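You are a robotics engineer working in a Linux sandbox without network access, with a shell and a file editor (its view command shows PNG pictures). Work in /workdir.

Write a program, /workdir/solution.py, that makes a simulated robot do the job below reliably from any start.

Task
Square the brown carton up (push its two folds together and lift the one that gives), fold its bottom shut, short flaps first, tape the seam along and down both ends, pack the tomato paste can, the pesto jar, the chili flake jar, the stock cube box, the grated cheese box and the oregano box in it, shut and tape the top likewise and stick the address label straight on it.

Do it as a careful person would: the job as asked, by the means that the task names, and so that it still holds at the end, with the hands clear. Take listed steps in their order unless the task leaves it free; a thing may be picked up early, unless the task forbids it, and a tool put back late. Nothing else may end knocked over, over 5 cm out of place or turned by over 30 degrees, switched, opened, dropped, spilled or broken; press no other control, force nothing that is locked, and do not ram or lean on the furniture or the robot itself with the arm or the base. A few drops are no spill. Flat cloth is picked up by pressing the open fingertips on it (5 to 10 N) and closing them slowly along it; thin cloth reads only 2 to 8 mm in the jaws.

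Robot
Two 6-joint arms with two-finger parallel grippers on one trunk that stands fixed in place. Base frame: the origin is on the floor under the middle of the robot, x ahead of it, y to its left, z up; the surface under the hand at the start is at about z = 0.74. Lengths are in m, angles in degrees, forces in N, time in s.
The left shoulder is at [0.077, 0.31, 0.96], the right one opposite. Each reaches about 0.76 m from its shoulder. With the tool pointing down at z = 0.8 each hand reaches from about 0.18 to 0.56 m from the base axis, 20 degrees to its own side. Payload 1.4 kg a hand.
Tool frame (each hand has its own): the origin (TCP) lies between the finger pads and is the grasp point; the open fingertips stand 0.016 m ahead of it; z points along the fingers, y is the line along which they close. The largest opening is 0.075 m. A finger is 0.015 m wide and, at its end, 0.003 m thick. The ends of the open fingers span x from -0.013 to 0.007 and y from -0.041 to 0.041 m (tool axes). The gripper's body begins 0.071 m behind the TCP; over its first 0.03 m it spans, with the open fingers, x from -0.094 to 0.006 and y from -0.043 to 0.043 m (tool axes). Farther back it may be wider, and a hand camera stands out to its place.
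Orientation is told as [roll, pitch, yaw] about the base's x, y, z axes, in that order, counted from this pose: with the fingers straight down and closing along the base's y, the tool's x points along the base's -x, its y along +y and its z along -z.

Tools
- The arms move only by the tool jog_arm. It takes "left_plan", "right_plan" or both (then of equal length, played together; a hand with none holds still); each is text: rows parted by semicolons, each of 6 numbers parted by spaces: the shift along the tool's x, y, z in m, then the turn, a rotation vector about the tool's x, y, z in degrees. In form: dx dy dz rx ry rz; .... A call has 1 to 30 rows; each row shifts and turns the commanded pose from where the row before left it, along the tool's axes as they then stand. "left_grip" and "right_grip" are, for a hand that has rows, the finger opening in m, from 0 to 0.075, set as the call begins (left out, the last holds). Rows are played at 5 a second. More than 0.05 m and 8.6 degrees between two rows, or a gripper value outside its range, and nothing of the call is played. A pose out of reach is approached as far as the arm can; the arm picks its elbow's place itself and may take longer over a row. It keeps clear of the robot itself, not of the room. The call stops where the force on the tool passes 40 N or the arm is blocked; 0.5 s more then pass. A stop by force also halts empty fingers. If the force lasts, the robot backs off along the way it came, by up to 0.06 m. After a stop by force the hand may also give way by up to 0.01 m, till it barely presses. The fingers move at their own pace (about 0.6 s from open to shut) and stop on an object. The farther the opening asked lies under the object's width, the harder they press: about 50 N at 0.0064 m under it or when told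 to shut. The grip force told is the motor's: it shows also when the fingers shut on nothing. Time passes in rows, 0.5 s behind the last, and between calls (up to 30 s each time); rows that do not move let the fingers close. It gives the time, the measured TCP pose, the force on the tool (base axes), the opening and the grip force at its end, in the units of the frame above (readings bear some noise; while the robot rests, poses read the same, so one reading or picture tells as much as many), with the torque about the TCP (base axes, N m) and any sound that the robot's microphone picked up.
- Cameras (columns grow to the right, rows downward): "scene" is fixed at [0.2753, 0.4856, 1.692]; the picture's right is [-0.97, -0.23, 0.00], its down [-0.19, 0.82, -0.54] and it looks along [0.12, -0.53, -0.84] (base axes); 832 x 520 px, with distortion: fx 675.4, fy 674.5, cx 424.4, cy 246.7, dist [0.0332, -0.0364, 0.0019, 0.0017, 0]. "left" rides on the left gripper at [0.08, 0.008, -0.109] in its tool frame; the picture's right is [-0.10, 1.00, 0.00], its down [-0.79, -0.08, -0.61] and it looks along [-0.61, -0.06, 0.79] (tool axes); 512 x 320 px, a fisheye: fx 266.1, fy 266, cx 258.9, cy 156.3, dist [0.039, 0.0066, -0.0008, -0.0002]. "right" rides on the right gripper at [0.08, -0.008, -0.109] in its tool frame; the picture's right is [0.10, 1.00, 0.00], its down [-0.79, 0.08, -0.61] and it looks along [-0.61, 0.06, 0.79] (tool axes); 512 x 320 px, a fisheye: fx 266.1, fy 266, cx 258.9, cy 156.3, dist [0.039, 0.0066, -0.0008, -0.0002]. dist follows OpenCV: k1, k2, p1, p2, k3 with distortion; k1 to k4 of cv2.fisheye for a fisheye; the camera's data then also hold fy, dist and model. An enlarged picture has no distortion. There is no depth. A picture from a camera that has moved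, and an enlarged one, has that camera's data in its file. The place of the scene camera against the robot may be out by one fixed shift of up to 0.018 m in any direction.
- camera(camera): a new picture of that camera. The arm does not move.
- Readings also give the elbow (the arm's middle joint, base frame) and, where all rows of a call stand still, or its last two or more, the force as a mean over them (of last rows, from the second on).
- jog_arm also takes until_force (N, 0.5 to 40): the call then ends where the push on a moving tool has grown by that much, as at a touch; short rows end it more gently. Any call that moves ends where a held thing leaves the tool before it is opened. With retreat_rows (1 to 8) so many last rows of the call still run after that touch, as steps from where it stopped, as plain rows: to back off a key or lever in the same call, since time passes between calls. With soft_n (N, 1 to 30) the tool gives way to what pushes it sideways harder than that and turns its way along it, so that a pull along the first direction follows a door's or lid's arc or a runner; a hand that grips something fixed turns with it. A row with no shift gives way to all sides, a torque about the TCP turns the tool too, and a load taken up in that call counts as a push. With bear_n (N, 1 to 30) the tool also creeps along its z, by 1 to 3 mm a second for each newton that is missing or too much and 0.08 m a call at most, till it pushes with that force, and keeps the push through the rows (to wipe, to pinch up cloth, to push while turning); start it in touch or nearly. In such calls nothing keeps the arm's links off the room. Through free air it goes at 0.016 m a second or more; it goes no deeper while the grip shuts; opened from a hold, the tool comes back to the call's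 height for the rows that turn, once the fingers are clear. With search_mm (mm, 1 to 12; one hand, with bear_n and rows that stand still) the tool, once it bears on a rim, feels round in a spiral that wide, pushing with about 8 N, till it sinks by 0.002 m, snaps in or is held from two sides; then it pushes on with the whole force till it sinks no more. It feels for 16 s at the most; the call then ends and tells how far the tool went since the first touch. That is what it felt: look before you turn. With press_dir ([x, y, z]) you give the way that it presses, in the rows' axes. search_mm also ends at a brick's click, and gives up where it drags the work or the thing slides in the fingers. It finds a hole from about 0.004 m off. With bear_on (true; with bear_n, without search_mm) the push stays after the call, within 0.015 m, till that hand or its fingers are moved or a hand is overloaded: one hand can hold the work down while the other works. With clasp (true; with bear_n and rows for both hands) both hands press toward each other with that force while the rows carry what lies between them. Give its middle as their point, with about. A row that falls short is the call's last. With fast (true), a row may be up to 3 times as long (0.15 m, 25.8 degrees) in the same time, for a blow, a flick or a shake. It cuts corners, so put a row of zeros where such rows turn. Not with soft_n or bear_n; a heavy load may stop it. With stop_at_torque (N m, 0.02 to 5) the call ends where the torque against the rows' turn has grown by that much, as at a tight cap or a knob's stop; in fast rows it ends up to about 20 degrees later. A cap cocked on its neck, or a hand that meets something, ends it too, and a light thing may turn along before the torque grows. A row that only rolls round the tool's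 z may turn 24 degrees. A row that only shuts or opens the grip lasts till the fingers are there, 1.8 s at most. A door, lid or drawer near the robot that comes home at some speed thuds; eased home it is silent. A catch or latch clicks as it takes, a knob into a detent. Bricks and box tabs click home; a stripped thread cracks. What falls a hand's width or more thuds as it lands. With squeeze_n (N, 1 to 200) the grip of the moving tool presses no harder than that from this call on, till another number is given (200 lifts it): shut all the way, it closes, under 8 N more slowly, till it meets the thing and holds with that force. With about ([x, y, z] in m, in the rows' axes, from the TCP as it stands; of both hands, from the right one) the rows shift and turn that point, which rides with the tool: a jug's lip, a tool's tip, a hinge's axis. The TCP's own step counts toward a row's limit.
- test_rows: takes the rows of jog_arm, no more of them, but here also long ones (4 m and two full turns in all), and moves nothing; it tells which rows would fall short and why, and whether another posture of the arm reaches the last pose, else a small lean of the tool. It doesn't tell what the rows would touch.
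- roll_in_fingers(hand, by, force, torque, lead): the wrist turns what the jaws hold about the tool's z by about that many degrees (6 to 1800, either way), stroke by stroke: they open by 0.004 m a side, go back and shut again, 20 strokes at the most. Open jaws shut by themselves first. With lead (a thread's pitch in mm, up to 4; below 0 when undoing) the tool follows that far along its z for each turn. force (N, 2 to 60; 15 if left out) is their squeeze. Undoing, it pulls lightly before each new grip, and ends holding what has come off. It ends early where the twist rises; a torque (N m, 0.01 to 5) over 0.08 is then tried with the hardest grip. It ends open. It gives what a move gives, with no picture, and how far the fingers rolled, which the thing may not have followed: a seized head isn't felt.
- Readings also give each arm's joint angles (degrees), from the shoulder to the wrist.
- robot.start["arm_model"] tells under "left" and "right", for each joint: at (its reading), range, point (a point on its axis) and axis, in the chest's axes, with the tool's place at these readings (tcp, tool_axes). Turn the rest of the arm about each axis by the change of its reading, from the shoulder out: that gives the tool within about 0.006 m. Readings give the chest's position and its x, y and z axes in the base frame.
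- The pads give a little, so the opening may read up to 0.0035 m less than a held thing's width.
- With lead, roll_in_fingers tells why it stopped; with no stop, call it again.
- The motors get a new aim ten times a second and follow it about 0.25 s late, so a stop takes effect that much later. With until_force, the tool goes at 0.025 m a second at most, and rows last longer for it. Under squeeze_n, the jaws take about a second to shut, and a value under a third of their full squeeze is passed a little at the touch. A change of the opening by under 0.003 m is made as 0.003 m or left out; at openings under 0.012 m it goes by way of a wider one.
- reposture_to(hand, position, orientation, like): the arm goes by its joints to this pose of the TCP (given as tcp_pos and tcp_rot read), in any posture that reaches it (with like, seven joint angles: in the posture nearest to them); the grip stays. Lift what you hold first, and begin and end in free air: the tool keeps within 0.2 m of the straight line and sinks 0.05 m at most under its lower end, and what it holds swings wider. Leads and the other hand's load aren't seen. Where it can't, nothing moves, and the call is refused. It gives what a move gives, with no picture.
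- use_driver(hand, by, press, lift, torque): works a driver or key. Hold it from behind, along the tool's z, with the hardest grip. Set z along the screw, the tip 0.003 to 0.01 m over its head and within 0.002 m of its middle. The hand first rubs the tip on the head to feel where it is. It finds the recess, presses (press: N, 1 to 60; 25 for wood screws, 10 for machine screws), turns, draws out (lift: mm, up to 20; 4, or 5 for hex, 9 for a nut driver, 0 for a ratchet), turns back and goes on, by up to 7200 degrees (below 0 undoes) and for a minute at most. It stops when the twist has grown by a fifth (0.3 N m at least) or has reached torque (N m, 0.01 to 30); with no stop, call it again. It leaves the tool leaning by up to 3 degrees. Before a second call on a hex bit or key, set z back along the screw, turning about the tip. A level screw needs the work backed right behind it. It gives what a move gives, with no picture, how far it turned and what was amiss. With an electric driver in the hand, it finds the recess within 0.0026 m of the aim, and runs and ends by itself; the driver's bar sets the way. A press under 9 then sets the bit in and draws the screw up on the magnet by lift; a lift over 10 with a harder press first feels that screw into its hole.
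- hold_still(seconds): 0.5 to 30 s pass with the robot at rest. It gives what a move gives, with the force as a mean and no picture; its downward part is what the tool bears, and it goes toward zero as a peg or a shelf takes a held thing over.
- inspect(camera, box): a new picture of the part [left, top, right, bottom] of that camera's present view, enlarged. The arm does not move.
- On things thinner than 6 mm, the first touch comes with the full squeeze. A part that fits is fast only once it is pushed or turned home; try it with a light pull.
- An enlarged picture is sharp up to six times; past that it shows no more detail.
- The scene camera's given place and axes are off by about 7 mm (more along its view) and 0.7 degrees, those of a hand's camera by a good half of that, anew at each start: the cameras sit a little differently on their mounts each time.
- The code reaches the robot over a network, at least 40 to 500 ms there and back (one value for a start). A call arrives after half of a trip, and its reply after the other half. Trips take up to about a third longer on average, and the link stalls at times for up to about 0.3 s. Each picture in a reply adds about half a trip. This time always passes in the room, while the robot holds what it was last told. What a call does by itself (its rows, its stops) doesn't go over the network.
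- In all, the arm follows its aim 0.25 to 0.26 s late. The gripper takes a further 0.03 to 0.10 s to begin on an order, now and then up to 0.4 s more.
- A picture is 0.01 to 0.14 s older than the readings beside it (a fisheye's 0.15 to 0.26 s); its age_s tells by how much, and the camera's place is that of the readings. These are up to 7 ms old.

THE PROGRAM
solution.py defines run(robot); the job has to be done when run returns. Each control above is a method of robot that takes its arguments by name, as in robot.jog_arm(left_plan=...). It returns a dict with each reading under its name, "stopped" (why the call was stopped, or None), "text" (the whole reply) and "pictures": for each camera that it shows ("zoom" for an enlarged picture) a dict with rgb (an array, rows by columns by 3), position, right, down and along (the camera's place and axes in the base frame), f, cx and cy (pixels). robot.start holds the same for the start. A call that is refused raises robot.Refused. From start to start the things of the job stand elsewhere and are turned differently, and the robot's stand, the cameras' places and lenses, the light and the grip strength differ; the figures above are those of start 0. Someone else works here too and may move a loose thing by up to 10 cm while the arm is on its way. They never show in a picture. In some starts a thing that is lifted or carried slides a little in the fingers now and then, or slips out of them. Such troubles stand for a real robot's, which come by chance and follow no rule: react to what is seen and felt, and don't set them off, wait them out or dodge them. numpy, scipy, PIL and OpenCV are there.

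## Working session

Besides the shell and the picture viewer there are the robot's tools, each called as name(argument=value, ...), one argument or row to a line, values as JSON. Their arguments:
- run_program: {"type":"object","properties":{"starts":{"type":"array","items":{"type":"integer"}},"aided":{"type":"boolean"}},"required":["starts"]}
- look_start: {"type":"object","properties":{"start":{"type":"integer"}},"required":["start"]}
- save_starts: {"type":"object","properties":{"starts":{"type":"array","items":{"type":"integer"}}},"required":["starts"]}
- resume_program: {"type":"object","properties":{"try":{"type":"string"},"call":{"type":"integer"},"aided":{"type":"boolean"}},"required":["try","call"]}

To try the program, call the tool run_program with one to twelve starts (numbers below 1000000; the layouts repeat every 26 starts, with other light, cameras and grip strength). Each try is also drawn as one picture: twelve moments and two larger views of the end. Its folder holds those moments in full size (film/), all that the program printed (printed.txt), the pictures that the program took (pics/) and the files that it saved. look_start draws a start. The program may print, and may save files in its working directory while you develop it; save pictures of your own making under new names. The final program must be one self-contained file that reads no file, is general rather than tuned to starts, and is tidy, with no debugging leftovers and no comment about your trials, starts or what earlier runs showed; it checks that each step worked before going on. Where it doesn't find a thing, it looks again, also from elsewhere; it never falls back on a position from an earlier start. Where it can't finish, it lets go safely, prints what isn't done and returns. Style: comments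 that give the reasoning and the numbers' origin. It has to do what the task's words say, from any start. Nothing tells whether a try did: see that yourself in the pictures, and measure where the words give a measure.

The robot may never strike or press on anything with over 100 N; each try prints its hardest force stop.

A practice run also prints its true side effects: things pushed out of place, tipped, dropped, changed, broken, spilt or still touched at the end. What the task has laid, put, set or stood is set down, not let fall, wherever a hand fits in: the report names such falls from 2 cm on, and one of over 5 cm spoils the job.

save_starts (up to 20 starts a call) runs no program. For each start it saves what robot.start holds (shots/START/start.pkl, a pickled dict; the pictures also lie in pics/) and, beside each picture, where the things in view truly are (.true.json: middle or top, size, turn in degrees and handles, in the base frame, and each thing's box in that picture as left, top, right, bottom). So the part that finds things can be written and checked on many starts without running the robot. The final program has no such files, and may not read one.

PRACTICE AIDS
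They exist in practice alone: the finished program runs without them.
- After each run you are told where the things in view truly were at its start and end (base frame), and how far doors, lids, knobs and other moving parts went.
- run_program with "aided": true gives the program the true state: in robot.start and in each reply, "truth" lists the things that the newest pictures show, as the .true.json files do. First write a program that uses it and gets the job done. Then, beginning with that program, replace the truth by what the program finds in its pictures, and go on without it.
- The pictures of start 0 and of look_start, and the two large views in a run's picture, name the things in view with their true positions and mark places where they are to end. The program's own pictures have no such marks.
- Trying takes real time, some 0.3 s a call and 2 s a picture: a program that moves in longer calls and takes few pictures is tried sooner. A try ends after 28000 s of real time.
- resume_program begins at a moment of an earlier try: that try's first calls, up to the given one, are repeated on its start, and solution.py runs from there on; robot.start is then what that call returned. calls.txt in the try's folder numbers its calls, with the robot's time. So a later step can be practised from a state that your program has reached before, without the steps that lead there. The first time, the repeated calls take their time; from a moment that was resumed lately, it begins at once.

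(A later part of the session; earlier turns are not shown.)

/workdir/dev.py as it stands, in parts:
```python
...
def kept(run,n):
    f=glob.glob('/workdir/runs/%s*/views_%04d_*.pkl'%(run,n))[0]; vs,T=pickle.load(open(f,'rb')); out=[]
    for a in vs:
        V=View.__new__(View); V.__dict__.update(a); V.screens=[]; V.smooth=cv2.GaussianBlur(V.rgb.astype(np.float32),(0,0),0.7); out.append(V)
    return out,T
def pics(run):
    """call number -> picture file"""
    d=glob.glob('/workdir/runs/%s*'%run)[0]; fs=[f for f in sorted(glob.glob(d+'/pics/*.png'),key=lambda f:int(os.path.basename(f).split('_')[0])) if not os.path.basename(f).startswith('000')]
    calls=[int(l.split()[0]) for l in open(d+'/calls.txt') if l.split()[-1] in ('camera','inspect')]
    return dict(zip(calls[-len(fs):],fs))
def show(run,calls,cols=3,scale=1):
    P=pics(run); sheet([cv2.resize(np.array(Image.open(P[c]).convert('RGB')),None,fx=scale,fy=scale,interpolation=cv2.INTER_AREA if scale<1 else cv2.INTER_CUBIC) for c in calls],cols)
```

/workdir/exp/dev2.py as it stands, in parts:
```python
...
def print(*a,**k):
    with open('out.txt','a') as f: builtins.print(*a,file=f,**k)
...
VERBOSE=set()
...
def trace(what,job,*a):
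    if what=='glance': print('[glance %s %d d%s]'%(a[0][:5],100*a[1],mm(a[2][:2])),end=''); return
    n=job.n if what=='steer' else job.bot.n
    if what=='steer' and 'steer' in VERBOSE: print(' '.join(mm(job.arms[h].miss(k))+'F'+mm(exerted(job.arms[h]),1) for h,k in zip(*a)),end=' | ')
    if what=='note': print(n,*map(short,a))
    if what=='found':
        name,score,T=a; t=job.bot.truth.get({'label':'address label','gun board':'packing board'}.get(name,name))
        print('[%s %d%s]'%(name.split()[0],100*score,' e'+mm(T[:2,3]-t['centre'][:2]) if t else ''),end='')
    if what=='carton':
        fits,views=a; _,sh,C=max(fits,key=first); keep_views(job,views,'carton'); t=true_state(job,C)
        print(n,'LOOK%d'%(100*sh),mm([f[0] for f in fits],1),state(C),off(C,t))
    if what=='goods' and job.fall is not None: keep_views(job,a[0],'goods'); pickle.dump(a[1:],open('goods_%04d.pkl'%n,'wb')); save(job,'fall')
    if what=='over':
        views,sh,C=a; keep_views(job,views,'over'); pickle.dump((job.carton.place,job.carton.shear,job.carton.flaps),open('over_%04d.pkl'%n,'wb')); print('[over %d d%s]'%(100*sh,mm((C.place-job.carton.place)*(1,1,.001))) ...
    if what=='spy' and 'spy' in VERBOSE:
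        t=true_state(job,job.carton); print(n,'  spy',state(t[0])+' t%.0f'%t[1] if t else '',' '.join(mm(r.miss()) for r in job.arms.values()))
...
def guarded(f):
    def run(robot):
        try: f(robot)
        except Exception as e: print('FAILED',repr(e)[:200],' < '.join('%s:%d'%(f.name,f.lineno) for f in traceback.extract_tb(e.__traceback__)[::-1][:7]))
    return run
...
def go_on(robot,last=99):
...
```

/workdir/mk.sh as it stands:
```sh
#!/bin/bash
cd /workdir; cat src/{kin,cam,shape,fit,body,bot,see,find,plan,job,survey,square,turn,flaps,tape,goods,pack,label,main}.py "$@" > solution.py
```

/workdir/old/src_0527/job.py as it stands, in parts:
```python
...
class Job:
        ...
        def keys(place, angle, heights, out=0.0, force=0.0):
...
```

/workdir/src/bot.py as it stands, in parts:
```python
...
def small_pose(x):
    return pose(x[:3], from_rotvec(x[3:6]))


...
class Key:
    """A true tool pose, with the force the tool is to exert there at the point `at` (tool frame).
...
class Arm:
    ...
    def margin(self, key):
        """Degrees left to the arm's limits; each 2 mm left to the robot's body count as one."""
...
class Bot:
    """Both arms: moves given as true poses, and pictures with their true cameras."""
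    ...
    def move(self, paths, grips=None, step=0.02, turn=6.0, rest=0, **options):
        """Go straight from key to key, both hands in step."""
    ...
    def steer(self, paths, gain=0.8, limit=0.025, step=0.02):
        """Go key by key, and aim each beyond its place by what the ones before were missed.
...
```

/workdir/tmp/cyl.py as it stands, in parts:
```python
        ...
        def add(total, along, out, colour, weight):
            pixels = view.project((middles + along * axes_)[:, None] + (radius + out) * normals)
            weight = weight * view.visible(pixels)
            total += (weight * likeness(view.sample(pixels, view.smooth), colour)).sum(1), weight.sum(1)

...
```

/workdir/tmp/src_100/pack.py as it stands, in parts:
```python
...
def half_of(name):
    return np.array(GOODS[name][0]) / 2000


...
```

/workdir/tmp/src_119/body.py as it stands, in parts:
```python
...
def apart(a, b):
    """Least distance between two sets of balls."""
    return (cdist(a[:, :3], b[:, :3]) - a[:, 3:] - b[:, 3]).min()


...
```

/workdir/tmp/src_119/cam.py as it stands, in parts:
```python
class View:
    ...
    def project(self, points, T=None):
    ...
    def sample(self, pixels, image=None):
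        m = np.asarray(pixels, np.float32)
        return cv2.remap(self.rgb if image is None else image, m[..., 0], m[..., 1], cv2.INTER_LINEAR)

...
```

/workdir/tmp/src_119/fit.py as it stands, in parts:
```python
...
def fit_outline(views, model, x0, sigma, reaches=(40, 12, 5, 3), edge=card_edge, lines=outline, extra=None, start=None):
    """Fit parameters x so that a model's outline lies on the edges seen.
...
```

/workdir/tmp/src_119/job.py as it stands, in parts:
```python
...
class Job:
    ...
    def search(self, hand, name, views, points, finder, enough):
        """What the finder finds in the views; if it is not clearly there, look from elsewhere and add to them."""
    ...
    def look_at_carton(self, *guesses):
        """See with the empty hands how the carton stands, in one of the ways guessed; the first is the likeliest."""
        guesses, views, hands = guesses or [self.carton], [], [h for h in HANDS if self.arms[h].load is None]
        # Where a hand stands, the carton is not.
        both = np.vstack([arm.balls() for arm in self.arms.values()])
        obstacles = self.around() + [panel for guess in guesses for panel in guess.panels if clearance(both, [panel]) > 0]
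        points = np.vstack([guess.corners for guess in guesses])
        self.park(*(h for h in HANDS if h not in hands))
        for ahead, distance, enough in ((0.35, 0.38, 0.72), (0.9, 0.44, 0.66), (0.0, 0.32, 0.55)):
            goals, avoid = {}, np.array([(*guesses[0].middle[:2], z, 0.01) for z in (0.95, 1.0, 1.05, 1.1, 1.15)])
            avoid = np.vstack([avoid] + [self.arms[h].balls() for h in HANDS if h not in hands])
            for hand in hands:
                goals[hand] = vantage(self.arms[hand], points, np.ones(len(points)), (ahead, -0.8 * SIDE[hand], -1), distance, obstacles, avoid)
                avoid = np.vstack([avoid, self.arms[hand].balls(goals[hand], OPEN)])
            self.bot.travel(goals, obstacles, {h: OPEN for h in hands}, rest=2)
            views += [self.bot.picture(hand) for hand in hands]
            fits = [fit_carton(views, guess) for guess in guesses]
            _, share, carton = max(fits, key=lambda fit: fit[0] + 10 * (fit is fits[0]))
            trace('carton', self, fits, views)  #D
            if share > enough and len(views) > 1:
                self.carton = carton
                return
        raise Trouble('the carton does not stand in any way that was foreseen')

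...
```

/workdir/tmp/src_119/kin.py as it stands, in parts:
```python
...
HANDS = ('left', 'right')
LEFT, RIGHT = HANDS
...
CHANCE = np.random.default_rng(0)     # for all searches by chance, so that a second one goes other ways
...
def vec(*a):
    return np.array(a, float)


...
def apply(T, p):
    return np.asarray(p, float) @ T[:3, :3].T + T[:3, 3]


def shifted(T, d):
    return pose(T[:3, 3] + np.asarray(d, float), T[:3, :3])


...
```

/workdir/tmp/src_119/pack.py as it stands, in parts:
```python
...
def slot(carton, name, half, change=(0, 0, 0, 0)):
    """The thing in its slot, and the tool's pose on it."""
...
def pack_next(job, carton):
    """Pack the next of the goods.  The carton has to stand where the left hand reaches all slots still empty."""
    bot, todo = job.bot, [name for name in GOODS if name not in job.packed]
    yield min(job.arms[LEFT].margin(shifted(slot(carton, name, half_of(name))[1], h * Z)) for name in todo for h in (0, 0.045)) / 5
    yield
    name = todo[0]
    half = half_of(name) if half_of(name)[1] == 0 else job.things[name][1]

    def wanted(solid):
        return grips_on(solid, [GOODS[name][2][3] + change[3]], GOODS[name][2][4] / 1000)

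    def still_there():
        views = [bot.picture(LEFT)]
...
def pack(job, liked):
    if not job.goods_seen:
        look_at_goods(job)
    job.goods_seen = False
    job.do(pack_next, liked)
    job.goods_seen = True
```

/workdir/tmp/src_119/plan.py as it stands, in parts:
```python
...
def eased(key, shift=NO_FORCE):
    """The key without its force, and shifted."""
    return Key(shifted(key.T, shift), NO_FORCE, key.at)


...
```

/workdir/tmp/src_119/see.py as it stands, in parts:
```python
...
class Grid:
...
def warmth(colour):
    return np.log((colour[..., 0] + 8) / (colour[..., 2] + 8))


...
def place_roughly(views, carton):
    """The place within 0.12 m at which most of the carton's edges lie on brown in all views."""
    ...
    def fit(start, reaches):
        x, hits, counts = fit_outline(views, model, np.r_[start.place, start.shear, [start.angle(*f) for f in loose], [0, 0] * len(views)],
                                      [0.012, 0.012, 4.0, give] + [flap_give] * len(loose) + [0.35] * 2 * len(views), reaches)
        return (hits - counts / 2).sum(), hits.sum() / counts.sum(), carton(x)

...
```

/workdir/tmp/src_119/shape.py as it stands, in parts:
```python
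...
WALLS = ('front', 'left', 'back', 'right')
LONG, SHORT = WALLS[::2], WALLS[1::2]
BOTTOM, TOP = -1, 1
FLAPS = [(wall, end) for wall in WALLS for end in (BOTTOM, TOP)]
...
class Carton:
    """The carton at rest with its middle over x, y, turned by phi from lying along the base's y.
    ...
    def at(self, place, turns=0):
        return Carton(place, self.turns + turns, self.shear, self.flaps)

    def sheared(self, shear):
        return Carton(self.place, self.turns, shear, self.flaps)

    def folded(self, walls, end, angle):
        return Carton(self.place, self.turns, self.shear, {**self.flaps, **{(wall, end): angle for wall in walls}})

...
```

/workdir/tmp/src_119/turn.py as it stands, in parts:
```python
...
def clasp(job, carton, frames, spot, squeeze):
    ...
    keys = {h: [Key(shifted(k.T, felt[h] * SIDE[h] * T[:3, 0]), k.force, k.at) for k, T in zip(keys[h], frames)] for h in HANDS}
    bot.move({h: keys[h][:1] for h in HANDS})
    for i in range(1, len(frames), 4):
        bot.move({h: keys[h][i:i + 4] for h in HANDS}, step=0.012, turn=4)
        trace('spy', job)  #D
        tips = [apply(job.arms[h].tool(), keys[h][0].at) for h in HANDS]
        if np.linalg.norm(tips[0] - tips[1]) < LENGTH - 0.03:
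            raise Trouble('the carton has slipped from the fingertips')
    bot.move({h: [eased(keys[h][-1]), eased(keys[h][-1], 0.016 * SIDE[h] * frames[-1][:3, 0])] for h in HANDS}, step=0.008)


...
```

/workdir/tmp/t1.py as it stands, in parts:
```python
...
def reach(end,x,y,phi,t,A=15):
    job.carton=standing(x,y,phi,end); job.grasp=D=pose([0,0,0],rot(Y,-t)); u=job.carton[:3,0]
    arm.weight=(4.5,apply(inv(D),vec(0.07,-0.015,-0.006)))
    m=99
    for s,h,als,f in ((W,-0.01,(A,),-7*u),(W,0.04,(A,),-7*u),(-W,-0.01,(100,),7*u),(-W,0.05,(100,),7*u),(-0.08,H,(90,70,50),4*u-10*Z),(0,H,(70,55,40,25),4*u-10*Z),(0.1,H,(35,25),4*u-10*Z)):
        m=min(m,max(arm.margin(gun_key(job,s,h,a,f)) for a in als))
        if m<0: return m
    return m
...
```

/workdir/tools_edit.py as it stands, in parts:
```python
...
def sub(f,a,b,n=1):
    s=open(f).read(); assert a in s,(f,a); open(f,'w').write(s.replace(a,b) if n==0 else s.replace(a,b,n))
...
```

```bash
cd /workdir && sed -n 120,140p exp/dev2.py; cat >> exp/dev2.py <<'E'
_travel0=Bot.travel
def _centres(bot): return {n:np.array(t['centre']) for n,t in getattr(bot,'now',{}).items() if 'centre' in t and 'flap' not in n}
def _travel1(self,goals,*a,**k):
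    if getattr(self,'inside',0): return _travel0(self,goals,*a,**k)
    was,n0=_centres(self),self.__dict__.get('n'); self.inside=1
    try: return _travel0(self,goals,*a,**k)
    finally:
        self.inside=0; now=_centres(self); held=any(r.load is not None for r in self.arms.values())
        d=[(np.linalg.norm(now[n]-was[n]),n) for n in was if n in now and ('carton' in n or not held)]
        if d and max(d)[0]>0.006: print('   BUMP',n0,max(d)[1][-16:],'%d'%(1000*max(d)[0]),'<'.join(f.name for f in traceback.extract_stack()[-2:-6:-1]))
Bot.travel=_travel1
E
cat > exp/t3.py <<'E'
def run(robot):
    VERBOSE.add('spy')
    go_on(robot,16)
run=guarded(run)
E
./mk.sh exp/dev2.py exp/t3.py; grep "== 15" runs/119_start124/out.txt
```

```text
    try: return _play0(self,aims,grips,**o)
    except Trouble as t:
        if not hasattr(self,'stop'): raise
        import re
        m=re.search(r'row (\d+)',str(t)); i=int(m.group(1)) if m else 1
        for h,q in aims.items():
            q=[was[h]]+q
            print('    ',h[0],len(q)-1,'rows; aims',*[mm(a,1) for a in q[max(i-2,0):i+1]],'read',mm(self.stop[h+'_joint angles'],1),'tcp',mm(self.stop[h+'_tcp_pos']),'F',mm(self.stop[h+'_wrist_force'],1),'from',mm(q[0],1))
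        raise
Bot.play=_play1
def load_from(robot,run,stage):
    """A stage's checkpoint, with the arms as they stand now."""
    import glob
    job=next(j for j in (_U(open(f,'rb')).load() for f in glob.glob('/workdir/runs/%s/ck_*.pkl'%run)) if j.stage==stage)
    job.bot.robot=robot; job.__dict__.setdefault('doubted',{}); job.__dict__.setdefault('setbacks',[]); JOB[0]=job
    job.bot.call('hold_still',seconds=0.5); job.bot.regain(*HANDS)
    return job
== 15 fold the short top flaps: call 534 t 1062 cpu 83
```

resume_program(
  try="119_start124",
  call=534,
  aided=true,
)

```text
start 124: the program ran to its end; ended at 1195 s after 67 calls; force stops 0; side effects: none; picture: runs/122_start124/film.png
truly, at the start (base frame, m): brown carton middle [0.438, -0.092, 0.742], turned -64.0 degrees; tomato paste can middle [0.361, 0.218, 0.78], turned -93.0 degrees; brown carton inside top [0.398, -0.112, 0.828], turned -64.0 degrees; pesto jar middle [0.459, 0.221, 0.782], turned -88.0 degrees; chili flake jar middle [0.557, 0.224, 0.784], turned -83.0 degrees; stock cube box middle [0.364, 0.118, 0.764], turned -89.0 degrees; grated cheese box middle [0.462, 0.121, 0.778], turned -84.0 degrees; oregano box middle [0.56, 0.124, 0.774], turned -90.0 degrees; address label middle [0.604, -0.494, 0.815], turned -112.0 degrees; brown carton left bottom flap middle [0.342, -0.1, 0.749], turned to 0.0 degrees (shut 90.0, open 0.0); brown carton front bottom flap middle [0.354, -0.133, 0.742], turned to 0.0 degrees (shut 90.0, open 0.0); brown carton left wall middle [0.423, -0.061, 0.749], turned to 2.0 degrees (shut 90.0, open 0.0); brown carton back bottom flap middle [0.428, -0.286, 0.752], turned to 0.0 degrees (shut 90.0, open 0.0); brown carton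 left top flap middle [0.504, -0.022, 0.749], turned to 0.0 degrees (shut 90.0, open 0.0); brown carton back wall middle [0.512, -0.245, 0.752], turned to 178.0 degrees (shut 90.0, open 0.0); brown carton front top flap middle [0.523, -0.052, 0.742], turned to 0.0 degrees (shut 90.0, open 0.0)
truly, at the end (base frame, m): brown carton middle [0.516, -0.069, 0.792], turned -75.0 degrees; chili flake jar middle [0.409, -0.108, 0.778], turned 94.0 degrees; stock cube box middle [0.481, -0.153, 0.762], turned -67.0 degrees; grated cheese box middle [0.428, -0.17, 0.776], turned -80.0 degrees; oregano box middle [0.46, -0.08, 0.768], turned 108.0 degrees; address label middle [0.604, -0.494, 0.815], turned -112.0 degrees; red tape gun middle [0.35, -0.631, 0.778], turned 94.0 degrees; brown carton right top flap middle [0.453, -0.167, 0.841], turned to 87.9 degrees (shut 90.0, open 0.0); brown carton back top flap middle [0.381, -0.104, 0.87], turned to 51.8 degrees (shut 90.0, open 0.0); brown carton right wall middle [0.464, -0.209, 0.792], turned to 90.4 degrees (shut 90.0, open 0.0); packing board middle [0.351, -0.629, 0.744], turned -87.0 degrees; brown carton back wall middle [0.348, -0.113, 0.792], turned to 89.6 degrees (shut 90.0, open 0.0); brown carton right bottom flap middle [0.453, -0.167, 0.745], turned to 89.7 degrees (shut 90.0, open 0.0); brown carton front top flap middle [0.483, -0.078, 0.869], turned to 52.8 degrees (shut 90.0, open 0.0); goods board middle [0.461, 0.171, 0.744], turned -88.0 degrees; blue t-shirt middle [0.648, 0.404, 0.784], its own corners (two of the hem, then the upper outer ends) [[0.759, 0.408, 0.743], [0.645, 0.405, 0.741], [0.748, 0.475, 0.741], [0.723, 0.345, 0.741]], the middle of its top edge [0.525, 0.436, 0.743], 12%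 lying open
truly, parts that move: brown carton left bottom flap turns from 90 (shut) to 0 (open) degrees: 0 at the start, -0.4 to 147.4 on the way, 89.7 at the end; brown carton front bottom flap turns from 90 (shut) to 0 (open) degrees: 0 at the start, 0 to 90.3 on the way, 90 at the end; brown carton left wall turns from 90 (shut) to 0 (open) degrees: 2 at the start, 2 to 135 on the way, 90.4 at the end; brown carton back bottom flap turns from 90 (shut) to 0 (open) degrees: 0 at the start, 0 to 90.3 on the way, 90 at the end; brown carton left top flap turns from 90 (shut) to 0 (open) degrees: 0 at the start, -0.5 to 106.6 on the way, 87.8 at the end; brown carton back wall turns from 90 (shut) to 0 (open) degrees: 178 at the start, 45 to 178 on the way, 89.6 at the end; brown carton front top flap turns from 90 (shut) to 0 (open) degrees: 0 at the start, -3.5 to 90.3 on the way, 52.8 at the end; brown carton back top flap turns from 90 (shut) to 0 (open) degrees: 0 at the start, 0 to 89.6 on the way, 51.8 at the end
```

```bash
cd /workdir && head -30 runs/122_start124/out.txt | cut -c1-200
```

```text
resume 119_start124/ck_1062.40_0.2193.pkl 0.53
534 close_top (0.32,-0.0651,-3.92) -1.07
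534 slide (0.442,-0.09,24) 0.827
538 felt {0.000155 -0.00124}
540   spy k3 403,-84,9 sh90 90,90,90,90/-3,63,0,66 t0 2,6,-4 -13,2,6
541   spy k3 429,-91,15 sh90 90,90,90,90/-3,63,0,66 t0 2,6,-4 -13,1,5
547 LOOK87 122,123 k3 432,-89,15 sh90 90,90,90,90/-0,65,-0,65 
547 close_top (0.432,-0.089,15) 0.55
547 slide (0.442,-0.09,24) 0.827
551 felt {-0.000514 -0.000721}
553   spy k3 432,-89,14 sh90 90,90,90,90/-0,63,-0,66 t0 6,6,-4 -11,2,3
554   spy k3 432,-90,15 sh90 90,90,90,90/-0,63,-0,66 t0 8,6,-3 -11,1,4
559 LOOK88 130,132 k3 434,-91,15 sh90 90,90,90,90/-0,64,1,65 
559 close_top (0.434,-0.0906,15.5) 0.739
575   spy k3 432,-91,15 sh90 90,90,90,90/39,95,1,67 t0 4,2,-2 -12,-10,-8
593   spy k3 432,-91,15 sh90 90,90,90,90/90,90,90,90 t0 2,3,2 -20,-14,-10
600 LOOK85 162,-62 k3 434,-91,15 sh90 90,90,90,90/53,88,52,89 
== 16 fold the long top flaps: call 600 t 1189 cpu 10
END
```

```bash
cd /workdir && cat src/fit.py && sed -n '/^def carton_panels/,$p' src/shape.py && grep -n "def fit_carton" -B45 -A60 src/see.py | head -10
```

```text
def card_edge(view, pixels, normals, reach):
    """How much each place along the normals looks like the end of brown card.

    From afar only an end in front of something pale counts; close by, any change of colour does.
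    """
    s = np.arange(-reach - 6, reach + 6.01, 0.5)
    places = pixels[:, None] + s[None, :, None] * normals[:, None]
    colour = np.log(view.sample(places, view.smooth) + 8)
    warm = colour[..., 0] - colour[..., 2]          # card reads 0.45 (at a glancing angle) to 1.0, the table 0.15 to 0.4
    blue = np.exp(colour[..., 2])
    rise = np.maximum((blue[:, 14:-10] - blue[:, 10:-14]) / blue[:, 16:-8], 1.3 * (warm[:, 10:-14] - warm[:, 14:-10]))
    inside, outside = warm[:, :-24], warm[:, 18:-6]
    score = np.clip(rise, 0, 1) * (inside > 0.45) * (outside < np.minimum(0.55, inside - 0.12))
    if reach < 7:
        change = np.linalg.norm(colour[:, 14:-10] - colour[:, 10:-14], axis=2)
        score = np.maximum(score, 0.3 * np.tanh(1.7 * change) * (np.maximum(inside, warm[:, 8:-16]) > 0.42))
    return score * view.visible(places[:, 12:-12])


def any_edge(view, pixels, normals, reach):
    """How sharply the colour changes at each place along the normals."""
    places = pixels[:, None] + np.arange(-reach - 1, reach + 1.01, 0.5)[None, :, None] * normals[:, None]
    colour = np.log(view.sample(places, view.smooth) + 8)
    return np.tanh(1.5 * np.linalg.norm(colour[:, 4:] - colour[:, :-4], axis=2)) * view.visible(places[:, 2:-2])


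def fit_outline(views, model, x0, sigma, reaches=(40, 12, 5, 3), edge=card_edge, lines=outline, extra=None, start=None):
    """Fit parameters x so that a model's outline lies on the edges seen.

    model(x) gives the boxes and a camera pose for each view; sigma is how far x may lie from x0;
    extra(x) gives further misfits, in units of their errors.
    Returns x and, per view, how many outline points found an edge and how many there were.
    """
    x0, sigma = np.asarray(x0, float), np.asarray(sigma, float)
    x = x0 if start is None else start
    for reach in reaches:
        boxes, cameras = model(x)
        seen = [lines(v, c, boxes) for v, c in zip(views, cameras)]
        if sum(len(s[0]) for s in seen) < 12:
            return x, np.zeros(len(views)), np.ones(len(views))
        columns = []
        for step in np.diag(sigma * 0.01):
            moved, cameras = model(x + step)
            columns.append(np.concatenate([((v.project(placed(moved, o, p), c) - px) * n).sum(1)
                                           for v, c, (o, p, px, n) in zip(views, cameras, seen)]) * 100)
        J = np.column_stack(columns)
        score = np.vstack([edge(v, s[2], s[3], reach) for v, s in zip(views, seen) if len(s[0])])
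        here = (x - x0) / sigma
        if reach > 15:
            x = x + sigma * vote(J, score, here)
            continue
        offset, strength = peaks(score)
        found = strength > 0.12
        move, prior, pull = np.zeros(len(x)), np.eye(len(x)), -here
        if extra:
            misfit = extra(x)
            K = np.column_stack([(extra(x + step) - misfit) * 100 for step in np.diag(sigma * 0.01)])
            prior, pull = prior + K.T @ K, pull - K.T @ misfit
        for scale in (reach / 2, reach / 4, max(reach / 8, 0.5)):
            weight = found / (1 + ((offset - J @ move) / scale) ** 2) ** 2
            # Neighbouring points share their errors, so each counts as if it were good to 2 pixels only.
            H = J.T @ (J * weight[:, None]) / 4 + prior
            move = np.linalg.solve(H, J.T @ (weight * offset) / 4 + pull)
        x = x + sigma * move
    good = found & (np.abs(offset - J @ move) < 1.5)
    parts = np.split(good, np.cumsum([len(s[0]) for s in seen])[:-1])
    return x, np.array([p.sum() for p in parts]), np.array([max(len(p), 1) for p in parts])


def peaks(score):
    """Place (pixels from the middle) and height of each row's best edge, nearer ones preferred."""
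    middle = (score.shape[1] - 1) / 2
    i = np.argmax(score * (1 - 0.4 * np.abs(np.arange(score.shape[1]) - middle) / middle), 1)
    window = np.clip(i[:, None] + np.arange(-3, 4), 0, score.shape[1] - 1)
    near = np.take_along_axis(score, window, 1)
    top = near.max(1)
    weight = np.maximum(near - 0.5 * top[:, None], 0) + 1e-9
    return ((window * weight).sum(1) / weight.sum(1) - middle) / 2, top


def vote(J, score, here):
    """Coarse search: the step (in sigmas) that lays most outline points near an edge."""
    rows = np.arange(len(score))[::max(1, len(score) // 250)]
    middle = (score.shape[1] - 1) // 2
    hit = (score[rows] > 0.12).astype(np.float32)
    tries = CHANCE.normal(size=(3000, J.shape[1])) - here
    for width, spread in ((14, 0.35), (8, 0.15), (4, 0.06), (2, 0.0)):
        soft = cv2.blur(cv2.dilate(hit, np.ones((1, 2 * width + 1))), (2 * width + 1, 1))
        soft[:, [0, -1]] = 0
        place = np.clip(np.rint(2 * tries @ J[rows].T).astype(int) + middle, 0, 2 * middle)
        merit = soft[np.arange(len(rows)), place].mean(1) - 0.003 * ((tries + here) ** 2).sum(1)
        best = tries[np.argsort(-merit)[:20]]
        tries = np.vstack([best, np.repeat(best, 60, 0) + spread * CHANCE.normal(size=(1200, J.shape[1]))])
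    return best[0]
def carton_panels(T, shear=90.0, flaps=None):
    """The twelve panels as (pose, half sizes).

    T is the carton's middle: x along it to the left wall, y from the front wall to the
    back wall, z from the bottom to the top.  flaps maps (wall, -1 bottom or +1 top) to degrees folded in.
    """
    a = math.radians(shear)
    lean = WIDTH * vec(-math.cos(a), math.sin(a), 0)
    left, right = (LENGTH * X - lean) / 2, (-LENGTH * X - lean) / 2
    panels = []
    for wall, p, q in zip(WALLS, (right, left, left + lean, right + lean), (left, left + lean, right + lean, right)):
        span = np.linalg.norm(q - p)
        along = (q - p) / span
        inward = np.cross(Z, along)
        middle = (p + q) / 2 - inward * BOARD / 2
        half_height = HEIGHT / 2 - (BOARD if wall in ('left', 'right') else 0)
        panels.append((T @ pose(middle, np.column_stack([along, inward, Z])), vec(span / 2, BOARD / 2, half_height)))
        for end in (-1, 1):
            b = math.radians((flaps or {}).get((wall, end), 0.0))
            out = end * Z * math.cos(b) + inward * math.sin(b)
            frame = pose(middle + end * half_height * Z + out * FLAP / 2,
                         np.column_stack([along, np.cross(out, along), out]))
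            panels.append((T @ frame, vec(span / 2 - 0.003, BOARD / 2, FLAP / 2)))
    return panels


class Carton:
    """The carton at rest with its middle over x, y, turned by phi from lying along the base's y.

    turns counts quarter turns away from the robot: 0 on its front wall with the bottom towards the robot,
    1 bottom up on its open top flaps, 2 on its back wall, 3 on its shut bottom.
    """

    def __init__(self, place, turns=0, shear=FLAT, flaps=None):
        self.place, self.turns, self.shear, self.flaps = vec(*place), turns % 4, shear, flaps or {}
        self.limp = self.angle('left', BOTTOM) < 45         # nothing keeps it from shearing yet
        self.across, self.along, _ = rot(Z, place[2]).T
        lying = BOARD + WIDTH / 2 * math.sin(math.radians(shear))
        self.middle = vec(*place[:2], TABLE + (lying, HEIGHT / 2 + FLAP, lying, HALF[2])[self.turns])
        self.T = pose(self.middle, rot(Z, place[2]) @ rot(Y, 90 * turns) @ np.column_stack([Y, Z, X]))

    def panels(self):
        return carton_panels(self.T, self.shear, self.flaps)

    def corners(self):
        return np.vstack([apply(F, half * CORNERS) for F, half in self.panels])

    def at(self, place, turns=0):
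        return Carton(place, self.turns + turns, self.shear, self.flaps)

    def sheared(self, shear):
        return Carton(self.place, self.turns, shear, self.flaps)

    def folded(self, walls, end, angle):
        return Carton(self.place, self.turns, self.shear, {**self.flaps, **{(wall, end): angle for wall in walls}})

    def flap(self, wall, end):
        return self.panels[3 * WALLS.index(wall) + (3 + end) // 2]

    def angle(self, wall, end):
        return self.flaps.get((wall, end), 0.0)


def ray_hits(origin, rays, boxes):
    """Distance along each ray to the first box (infinite where it meets none)."""
    nearest = np.full(len(rays), np.inf)
    for T, half in boxes:
        o = (origin - T[:3, 3]) @ T[:3, :3]
        d = rays @ T[:3, :3]
        d = np.where(np.abs(d) < 1e-9, 1e-9, d)
        t0, t1 = (-half - o) / d, (half - o) / d
        enter, leave = np.minimum(t0, t1).max(1), np.maximum(t0, t1).min(1)
        nearest = np.where((enter < leave) & (enter > 0), np.minimum(nearest, enter), nearest)
    return nearest


def outline(view, camera, boxes, spacing=0.008):
    """Points where the boxes end in front of something farther off: box numbers, places in them, pixels, outward normals."""
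    owner, local, step = [], [], []
    for i, (_, half) in enumerate(boxes):
        for k in range(3):
            count = int(2 * half[k] / spacing)
            for s1, s2 in ((1, 1), (1, -1), (-1, 1), (-1, -1)) if count else ():
                p = np.tile(half * np.roll([0, s1, s2], k), (count, 1))
                p[:, k] = half[k] * ((np.arange(count) + 0.5) * 2 / count - 1)
                owner += [i] * count
                local.append(p)
                step.append(np.tile(np.eye(3)[k] * 1e-3, (count, 1)))
    owner, local, step = np.array(owner), np.vstack(local), np.vstack(step)
    world = placed(boxes, owner, local)
    pixels = view.project(world, camera)
    tangent = view.project(placed(boxes, owner, local + step), camera) - pixels
    keep = view.visible(pixels) & (np.linalg.norm(tangent, axis=1) > 0.1)
    owner, local, world, pixels = owner[keep], local[keep], world[keep], pixels[keep]
    normals = unit(tangent[keep, ::-1] * [1, -1])

    def beyond(offset):
        """How far behind the points the boxes are met, so many pixels along the normals."""
        return ray_hits(camera[:3, 3], view.rays(pixels + offset * normals, camera), boxes) - np.linalg.norm(world - camera[:3, 3], axis=1)

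    ahead, behind = beyond(0.15), beyond(-0.15)
    normals = np.where((ahead < behind)[:, None], -normals, normals)
    # Slots a few pixels wide show nothing of what lies behind, so the outside must be clear for some way.
    keep = (np.abs(np.minimum(ahead, behind)) < 0.004) & (np.minimum(np.maximum(ahead, behind), beyond(5)) > 0.025)
    return owner[keep], local[keep], pixels[keep], normals[keep]


def placed(boxes, owner, local):
    frames = np.array([T for T, _ in boxes])[owner]
    return np.einsum('nij,nj->ni', frames[:, :3, :3], local) + frames[:, :3, 3]


def ring(half, spacing):
    """Points round the top of a solid, in its own frame, and their outward directions."""
    if half[1] == 0:
        out = np.array([rot(Z, a)[:, 0] for a in np.arange(0, 360, math.degrees(spacing / half[0]))])
        return out * half[0] + half[2] * Z, out
    points, out = [], []
    for normal, along in ((X, Y), (-X, Y), (Y, X), (-Y, X)):
        steps = np.arange(spacing - along @ half, along @ half - spacing / 2, spacing)
        points += [(normal + Z) * half + s * along for s in steps]
        out += [normal] * len(steps)
    return np.array(points), np.array(out)


def rims(view, camera, solids):
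    """Like outline, for the edges round the solids' tops."""
    rings = [ring(half, 0.004) for _, half in solids]
    owner = np.concatenate([np.full(len(points), i) for i, (points, _) in enumerate(rings)])
    local, out = (np.vstack(parts) for parts in zip(*rings))
    pixels = view.project(placed(solids, owner, local), camera)
    tangent = view.project(placed(solids, owner, local + 1e-3 * np.cross(Z, out)), camera) - pixels
    keep = view.visible(pixels)
    return owner[keep], local[keep], pixels[keep], unit(tangent[keep, ::-1] * [1, -1])


def yaw_of(T):
    return math.degrees(math.atan2(T[1, 0], T[0, 0]))
139-
140-    # Each view is first placed by itself, for the readings may be six degrees out.
141-    panels, alone = Carton(place).panels, []
142-    for view in views:
143-        x, hits, counts = fit_outline([view], lambda x: (panels, [view.T @ small_pose(x)]), np.zeros(6),
144-                                      [0.012] * 3 + [3.0] * 3, (45, 20, 10, 5, 3))
145-        if hits > 0.5 * counts:
146-            points = placed(panels, *outline(view, view.T @ small_pose(x), panels, 0.03)[:2])
147-            alone.append((view, points, view.project(points, view.T @ small_pose(x))))
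148-    x0, sigma = np.r_[place, ERROR_MEAN, ERROR_MEAN], np.r_[0.03, 0.03, 5.0, ERROR_SPREAD, ERROR_SPREAD]
```

```bash
cd /workdir && grep -n "^def \|^class " src/see.py src/find.py; sed -n '/^def fit_carton/,/^def [a-z]*_[^c]/p' src/see.py | head -90
```

```text
src/see.py:7:def lookouts(arm, target, direction, distances, cone):
src/see.py:15:def is_free(arm, T, obstacles, avoid):
src/see.py:20:def vantage(arm, points, wanted, direction, distance, obstacles, avoid):
src/see.py:36:def spread_out(hand, frames, count):
src/see.py:46:class Grid:
src/see.py:78:def white_balance(view):
src/see.py:86:def warmth(colour):
src/see.py:90:def rectangle(x, y, length, width):
src/see.py:94:def find_flat_carton(views):
src/see.py:109:def fingertips(views, guesses):
src/see.py:122:def calibrate(bot, views, place):
src/see.py:170:def place_roughly(views, carton):
src/see.py:184:def fit_carton(views, guess, give=3.0, flap_give=6.0):
src/find.py:12:def likeness(rgb, colour):
src/find.py:17:def fittest(scores, guess, spread, count, wider=1):
src/find.py:26:def part(x, y, top, length, width, colour=None):
src/find.py:31:def evidence(views, grid, height, colour):
src/find.py:46:def find(views, parts, low, high, angles=(0,), taken=(), cell=0.002):
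src/find.py:71:def refine(views, parts, T):
src/find.py:81:def confirm(views, parts, T, reach, turns=(0,)):
def fit_carton(views, guess, give=3.0, flap_give=6.0):
    """The carton that fits the views best: its support, the share of its outline that is seen, and itself.

    The support is the number of outline points seen beyond half of them; it tells rival guesses apart.
    The shear may differ from the guess by `give` degrees or so, a flap that is not taped down by `flap_give`.
    """
    loose = [f for f in FLAPS if guess.angle(*f) != 90.0]
    n = 4 + len(loose)

    def carton(x):
        return Carton(x[:3], guess.turns, x[3], {**guess.flaps, **dict(zip(loose, x[4:n]))})

    def model(x):
        return carton(x).panels, [v.T @ small_pose((0, 0, 0, *turn, 0)) for v, turn in zip(views, x[n:].reshape(-1, 2))]

    def fit(start, reaches):
        x, hits, counts = fit_outline(views, model, np.r_[start.place, start.shear, [start.angle(*f) for f in loose], [0, 0] * len(views)],
                                      [0.012, 0.012, 4.0, give] + [flap_give] * len(loose) + [0.35] * 2 * len(views), reaches)
        return (hits - counts / 2).sum(), hits.sum() / counts.sum(), carton(x)

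    # With its bottom open the carton stays at any shear that it is pushed to, from 60 degrees up.
    limp = guess.limp and guess.shear > 45
    starts = [guess] + [place_roughly(views, guess.sheared(guess.shear + more)) for more in (0, -12, -24, 12)[:4 if limp else 1]]
    best = max((fit(start, (24, 10, 5, 3)) for start in starts), key=first)
    return max(best, fit(Carton(best[2].place, guess.turns, best[2].shear, guess.flaps), (10, 6, 4, 3)), key=first)
```

```bash
cd /workdir && sed -n 170,183p src/see.py; sed -n 17,25p src/find.py; grep -h "LOOK" runs/1[01][0-9]_*/out.txt | sed 's/.*LOOK\([0-9]*\) [^ ]* \(k[0-9]\).*/\2 \1/' | awk '{b=int($2/5)*5; c[$1" "b]++} END{for(k in c) print k, c[k]}' | sort -k1,1 -k2,2n | awk '{printf "%s:%s=%s ", $1,$2,$3}'
```

```text
def place_roughly(views, carton):
    """The place within 0.12 m at which most of the carton's edges lie on brown in all views."""
    home = carton.at((0, 0, 0))
    points = np.vstack([apply(F, half * vec(a, 0, b) * 0.93) for F, half in home.panels for a in (-1, 0, 1) for b in (-1, 1)])
    brown = [cv2.blur(np.where(v.hidden, 0.7, warmth(v.smooth) > 0.5).astype(np.float32), (5, 5)) - 0.7 for v in views]
    scale, tries = vec(0.05, 0.05, 10), CHANCE.normal(size=(1500, 3))
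    for spread in (0.3, 0.12, 0.05, 0.0):
        places = carton.place + scale * tries
        world = points @ Rotation.from_euler('z', places[:, 2:], degrees=True).as_matrix().transpose(0, 2, 1)
        world += places[:, None] * (1, 1, 0)
        merit = sum(v.sample(v.project(world), b).mean(1) for v, b in zip(views, brown)) - 0.003 * (tries ** 2).sum(1)
        best = tries[np.argsort(-merit)[:12]]
        tries = np.vstack([best, np.repeat(best, 40, 0) + spread * CHANCE.normal(size=(480, 3))])
    return carton.at(carton.place + scale * best[0])
def fittest(scores, guess, spread, count, wider=1):
    """Search by chance round a guess, ever more narrowly round the eight best: the best score and where it is."""
    tries = guess + CHANCE.normal(size=(count, len(guess))) * spread * wider
    for share in (0.3, 0.15, 0.07, 0.03):
        best = tries[np.argsort(-scores(tries))[:8]]
        tries = np.vstack([best, np.repeat(best, 25, 0) + share * CHANCE.normal(size=(200, len(guess))) * spread])
    return max(zip(scores(tries), tries), key=first)


k0:75=1 k0:80=5 k0:85=17 k0:90=26 k0:95=66 k0:100=9 k1:70=5 k1:75=13 k1:80=31 k1:85=97 k1:90=99 k1:95=18 k2:75=4 k2:80=13 k2:85=30 k2:90=18 k2:95=4 k3:10=3 k3:15=7 k3:20=3 k3:25=6 k3:30=3 k3:50=4 k3:55=11 k3:60=20 k3:65=17 k3:70=27 k3:75=39 k3:80=112 k3:85=138 k3:90=73 k3:95=8 
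```

```bash
cd /workdir && cat > tmp/e2.py <<'E'
from tools_edit import *
s=open('/workdir/src/see.py').read()
i=s.index('def place_roughly')
s=s[:i]+'''def place_roughly(views, carton, turn=10):
    """The place within 0.12 m, and some `turn` degrees, at which most of the carton's edges lie on brown in all views."""
    home = carton.at((0, 0, 0))
    points = np.vstack([apply(F, half * vec(a, 0, b) * 0.93) for F, half in home.panels for a in (-1, 0, 1) for b in (-1, 1)])
    brown = [cv2.blur(np.where(v.hidden, 0.7, warmth(v.smooth) > 0.5).astype(np.float32), (5, 5)) - 0.7 for v in views]
    scale, tries = vec(0.05, 0.05, turn), CHANCE.normal(size=(1500, 3))
    for spread in (0.3, 0.12, 0.05, 0.0):
        places = carton.place + scale * tries
        world = points @ Rotation.from_euler('z', places[:, 2:], degrees=True).as_matrix().transpose(0, 2, 1)
        world += places[:, None] * (1, 1, 0)
        merit = sum(v.sample(v.project(world), b).mean(1) for v, b in zip(views, brown)) - 0.003 * (tries ** 2).sum(1)
        best = tries[np.argsort(-merit)[:12]]
        tries = np.vstack([best, np.repeat(best, 40, 0) + spread * CHANCE.normal(size=(480, 3))])
    return carton.at(carton.place + scale * best[0])


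def fit_near(views, start, reaches, give=3.0, flap_give=6.0):
    """The carton near this one that fits the views best: its support, the share of its outline that is seen, and itself.

    The support is the number of outline points seen beyond half of them; it tells rival guesses apart.
    The shear may differ by `give` degrees or so, a flap that is not taped down by `flap_give`.
    """
    loose = [f for f in FLAPS if start.angle(*f) != 90.0]
    n = 4 + len(loose)

    def carton(x):
        return Carton(x[:3], start.turns, x[3], {**start.flaps, **dict(zip(loose, x[4:n]))})

    def model(x):
        return carton(x).panels, [v.T @ small_pose((0, 0, 0, *turn, 0)) for v, turn in zip(views, x[n:].reshape(-1, 2))]

    x, hits, counts = fit_outline(views, model, np.r_[start.place, start.shear, [start.angle(*f) for f in loose], [0, 0] * len(views)],
                                  [0.012, 0.012, 4.0, give] + [flap_give] * len(loose) + [0.35] * 2 * len(views), reaches)
    return (hits - counts / 2).sum(), hits.sum() / counts.sum(), carton(x)


def fit_carton(views, guess, *gives):
    """Likewise from a guess that may be well out of place."""
    # With its bottom open the carton stays at any shear that it is pushed to, from 60 degrees up.
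    limp = guess.limp and guess.shear > 45
    starts = [guess] + [place_roughly(views, guess.sheared(guess.shear + more)) for more in (0, -12, -24, 12)[:4 if limp else 1]]
    best = max((fit_near(views, start, (24, 10, 5, 3), *gives) for start in starts), key=first)
    return max(best, fit_near(views, Carton(best[2].place, guess.turns, best[2].shear, guess.flaps), (10, 6, 4, 3), *gives), key=first)


def second_thoughts(views, best):
    """Better a poor fit: the carton may have been spun round, and its upper flaps may stand at any angle."""
    if best[1] < 0.5:
        spun = (place_roughly(views, best[2].at((*best[2].place[:2], phi))) for phi in range(-75, 76, 25))
        best = max(best, *(fit_near(views, start, (24, 10, 5, 3)) for start in spun), key=first)
    end = {1: BOTTOM, 3: TOP}.get(best[2].turns)
    for wall in (LONG + SHORT + LONG) * bool(end):
        now = best[2].angle(wall, end)
        for angle in (0, 25, 50, 70, 88):
            if now != 90.0 and abs(angle - now) > 14:
                other = fit_near(views, best[2].folded([wall], end, angle), (12, 5, 3))
                best = other if other[0] > best[0] + 12 else best
    return best
'''
open('/workdir/src/see.py','w').write(s)
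E
python3 tmp/e2.py; grep -n "fit_carton(" src/*.py | cut -c1-170; grep -n "^LONG\|^SHORT\|LONG, SHORT\|SHORT, LONG =" src/shape.py
cat > tmp/r4.py <<'E'
from dev import *
import time,re
def parse(run,n):
    for l in open(glob.glob('/workdir/runs/%s/out.txt'%run)[0]):
        m=re.search(r'%d LOOK(\d+) \S+ k(\d) (-?\d+),(-?\d+),(-?\d+) sh(\d+) (\S+)/(\S+)'%n,l)
        if m:
            g=m.groups(); fl={}
            for e,t in zip((BOTTOM,TOP),g[6:]):
                a=[float(x) for x in t.split(',')]
                for w,v in zip(WALLS,a): fl[w,e]=v if a==[90]*4 or v!=90 else 89.9
            return Carton((int(g[2])/1000,int(g[3])/1000,int(g[4])),int(g[1]),float(g[5]),fl)
def st(C): return 'k%d %d,%d,%.0f sh%.0f '%(C.turns,*(1000*C.place[:2]),C.place[2],C.shear)+'/'.join(','.join('%.0f'%C.angle(w,e) for w in WALLS) for e in (BOTTOM,TOP))
def test(run,n):
    V,_=kept(run,n); C=parse(run,n); b=fit_near(V,C,(10,6,4,3)); t=time.time(); c=second_thoughts(V,b)
    print(run,n,len(V),'%d %.2f'%b[:2],st(b[2]),'-> %d %.2f'%c[:2],st(c[2]) if c is not b else '=','%.0fs'%(time.time()-t))
if __name__=='__main__':
    for n in (584,590,610,617,632): test('119_start124',n)
    for n in (498,501,514): test('119_start127',n)
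E
python3 tmp/r4.py 2>&1 || PYTHONPATH=$PYTHONPATH:/workdir python3 tmp/r4.py
```

```text
src/job.py:163:            fits = [fit_carton(views, guess) for guess in guesses]
src/pack.py:193:        _, share, seen = fit_carton(views, job.carton, 0.01, 1.0)
src/see.py:206:def fit_carton(views, guess, *gives):
src/square.py:89:    seen = fit_carton([bot.picture(hand) for hand in HANDS], flat, 0.01, 0.01)[2]
8:LONG, SHORT = WALLS[::2], WALLS[1::2]
119_start124 584 2 5 0.52 k3 356,-156,9 sh90 90,90,90,90/14,65,0,64 -> 19 0.58 k3 354,-156,8 sh89 90,90,90,90/13,66,0,63 2s
119_start124 590 6 97 0.62 k3 358,-156,9 sh90 90,90,90,90/60,87,36,88 -> 360 0.87 k3 358,-156,9 sh90 90,90,90,90/22,87,35,86 5s
119_start124 610 2 83 0.69 k3 358,-158,9 sh90 90,90,90,90/53,88,50,88 -> 148 0.86 k3 358,-159,8 sh90 90,90,90,90/22,88,50,88 2s
119_start124 617 6 191 0.67 k3 358,-158,9 sh90 90,90,90,90/50,88,51,89 -> 345 0.82 k3 358,-158,9 sh90 90,90,90,90/23,88,51,89 6s
119_start124 632 2 64 0.72 k3 491,-143,-2 sh91 90,90,90,90/47,85,49,85 -> 103 0.86 k3 491,-142,-2 sh91 90,90,90,90/24,85,49,84 2s
119_start127 498 2 -71 0.18 k3 324,-46,46 sh93 90,90,90,90/0,72,-0,66 -> 104 0.93 k3 336,-66,-45 sh89 90,90,90,90/-1,71,-0,61 3s
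119_start127 501 4 -184 0.19 k3 313,-56,39 sh86 90,90,90,90/-8,66,-3,62 -> 241 0.96 k3 336,-66,-45 sh89 90,90,90,90/-1,63,1,62 6s
119_start127 514 2 -91 0.14 k3 381,-100,17 sh91 90,90,90,90/3,67,4,68 -> 104 0.86 k3 334,-67,-45 sh89 90,90,90,90/-2,64,2,66 3s
```

```bash
cd /workdir && cat > tmp/r5.py <<'E'
exec(open('/workdir/tmp/r4.py').read().split('if __name__')[0])
k=0;tot=0
for f in sorted(glob.glob('/workdir/runs/10[0279]_*/out.txt')+glob.glob('/workdir/runs/119_*/out.txt')):
    run=f.split('/')[3]
    if run in('119_start124','119_start127'): continue
    for l in open(f):
        m=re.search(r'(\d+) LOOK(\d+) \S+ k[13]',l)
        if m and int(m.group(2))<82:
            k+=1
            if k%2!=int(sys.argv[1]): continue
            n=int(m.group(1)); V,T=kept(run,n); C=parse(run,n); b=fit_near(V,C,(10,6,4,3)); c=second_thoughts(V,b); tot+=1
            if c is not b and max(abs(c[2].angle(*f)-b[2].angle(*f)) for f in FLAPS)>8:
                e='top' if C.turns==3 else 'bottom'
                tr=[T.get('brown carton %s %s flap'%(w,e),{}).get('now') for w in WALLS] if T else None
                print(run,n,len(V),'%d %.2f'%b[:2],st(b[2])[-30:],'-> %d %.2f'%c[:2],st(c[2])[-26:],tr)
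print(tot)
E
cat par2.sh; export PYTHONPATH=$PYTHONPATH:/workdir; (python3 tmp/r5.py 0 > tmp/o0 2>&1 & python3 tmp/r5.py 1 > tmp/o1 2>&1; wait); cat tmp/o0 tmp/o1 | cut -c1-190
```

```text
#!/bin/bash
export OMP_NUM_THREADS=1; cd /workdir; f=$1; shift
python3 $f 0 "$@" > tmp/a.txt 2>&1 & python3 $f 1 "$@" > tmp/b.txt 2>&1; wait; cat tmp/a.txt tmp/b.txt | sort -n -s -k1,1
107_start79 606 2 81 0.80 15 sh89 90,90,90,90/-1,55,1,75 -> 94 0.85 h89 90,90,90,90/-1,55,1,62 [None, 63.3, 0.8, 65.0]
107_start80 559 2 59 0.69 -6 sh89 90,90,90,90/-2,64,1,61 -> 84 0.75 h88 90,90,90,90/91,64,1,60 [0.8, 63.5, 0.4, 65.7]
109_start89 522 1 51 0.80 39,0 sh91 90,90,90,90/-5,0,2,1 -> 70 0.81 sh91 90,90,90,90/85,-1,3,1 [-0.4, None, 0.9, 1.3]
109_start95 309 2 73 0.74 8,0 sh88 90,90,90,90/-1,0,3,-0 -> 90 0.75 h88 90,90,90,90/-1,-1,25,0 [0.3, -0.3, 0.8, -0.0]
119_start111 556 2 86 0.78 16 sh90 90,90,90,90/0,65,-0,66 -> 99 0.84 sh91 90,90,90,90/0,46,0,65 None
60
107_start80 562 4 210 0.80 -6 sh88 90,90,90,90/-1,64,1,64 -> 247 0.81 h88 90,90,90,90/91,64,1,65 [0.8, 63.5, 0.4, 65.7]
109_start89 524 2 110 0.83 9,0 sh91 90,90,90,90/-4,-0,2,1 -> 147 0.86 sh91 90,90,90,90/85,-1,3,1 [-0.4, None, 0.9, 1.3]
61
```

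```bash
cd /workdir && export PYTHONPATH=$PYTHONPATH:/workdir && cat > tmp/e3.py <<'E'
from tools_edit import *
sub('src/see.py','''                best = other if other[0] > best[0] + 12 else best
''','''                # A wrong angle can gain up to 0.06 by hiding edges that are hard to see; a right one gains 0.15.
                if other[0] > best[0] + 12 and other[1] > best[1] + 0.09:
                    best = other
''')
sub('src/job.py','''            _, share, carton = max(fits, key=lambda fit: fit[0] + 10 * (fit is fits[0]))
            trace('carton', self, fits, views)  #D
''','''            best = max(fits, key=lambda fit: fit[0] + 10 * (fit is fits[0]))
            _, share, carton = best = second_thoughts(views, best) if best[1] < 0.78 else best
            trace('carton', self, [best] + fits, views)  #D
''')
sub('src/turn.py','''    bot.move({h: [eased(keys[h][-1]), eased(keys[h][-1], 0.016''','''    # The carton's drag leaves the soft wrists up to 13 mm short along the walls; make up for that.
    bot.steer({h: [Key(keys[h][-1].T, keys[h][-1].force, keys[h][-1].at, frames[-1][:3, 0])] * 3 for h in HANDS})
    trace('spy', job)  #D
    bot.move({h: [eased(keys[h][-1]), eased(keys[h][-1], 0.016''')
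sub('src/pack.py','''    yield min(job.arms[LEFT].margin(shifted(slot(carton, name, half_of(name))[1], h * Z)) for name in todo for h in (0, 0.045)) / 5
''','''    # Above the slot the hand may lean a little more to gain reach.
    yield min(job.arms[LEFT].margin(shifted(slot(carton, name, half_of(name))[1], h * Z)) + 80 * h for name in todo for h in (0, 0.045)) / 5
''')
s=open('/workdir/exp/dev2.py').read()
s=s.replace("fits,views=a; _,sh,C=max(fits,key=first);","fits,views=a; _,sh,C=fits[0];")
open('/workdir/exp/dev2.py','w').write(s)
E
python3 tmp/e3.py; python3 tmp/r4.py | cut -c1-170
cat > tmp/r3.py <<'E'
from dev import *
P=pics('119_start132'); print([c for c in P if 370<c<450])
show('119_start132',[c for c in P if 380<c<410][:1]+[c for c in P if 403<c<410],2,1)
E
python3 tmp/r3.py
```

```text
119_start124 584 2 5 0.52 k3 356,-156,9 sh90 90,90,90,90/14,65,0,64 -> 51 0.72 k3 357,-156,9 sh90 90,90,90,90/69,70,33,65 2s
119_start124 590 6 97 0.62 k3 358,-156,9 sh90 90,90,90,90/60,87,36,88 -> 360 0.87 k3 358,-156,9 sh90 90,90,90,90/22,87,35,86 5s
119_start124 610 2 83 0.69 k3 358,-158,9 sh90 90,90,90,90/53,88,50,88 -> 148 0.86 k3 358,-159,8 sh90 90,90,90,90/22,88,50,88 2s
119_start124 617 6 191 0.67 k3 358,-158,9 sh90 90,90,90,90/50,88,51,89 -> 345 0.82 k3 358,-158,9 sh90 90,90,90,90/23,88,51,89 6s
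119_start124 632 2 64 0.72 k3 491,-143,-2 sh91 90,90,90,90/47,85,49,85 -> 103 0.86 k3 491,-142,-2 sh91 90,90,90,90/24,85,49,84 2s
119_start127 498 2 -71 0.18 k3 324,-46,46 sh93 90,90,90,90/0,72,-0,66 -> 104 0.93 k3 336,-66,-45 sh89 90,90,90,90/-1,71,-0,61 3s
119_start127 501 4 -184 0.19 k3 313,-56,39 sh86 90,90,90,90/-8,66,-3,62 -> 241 0.96 k3 336,-66,-45 sh89 90,90,90,90/-1,63,1,62 6s
119_start127 514 2 -91 0.14 k3 381,-100,17 sh91 90,90,90,90/3,67,4,68 -> 104 0.86 k3 334,-67,-45 sh89 90,90,90,90/-2,64,2,66 3s
[372, 373, 375, 377, 379, 382, 401, 402, 404, 406, 408, 411, 438, 439, 441, 444, 447]
```

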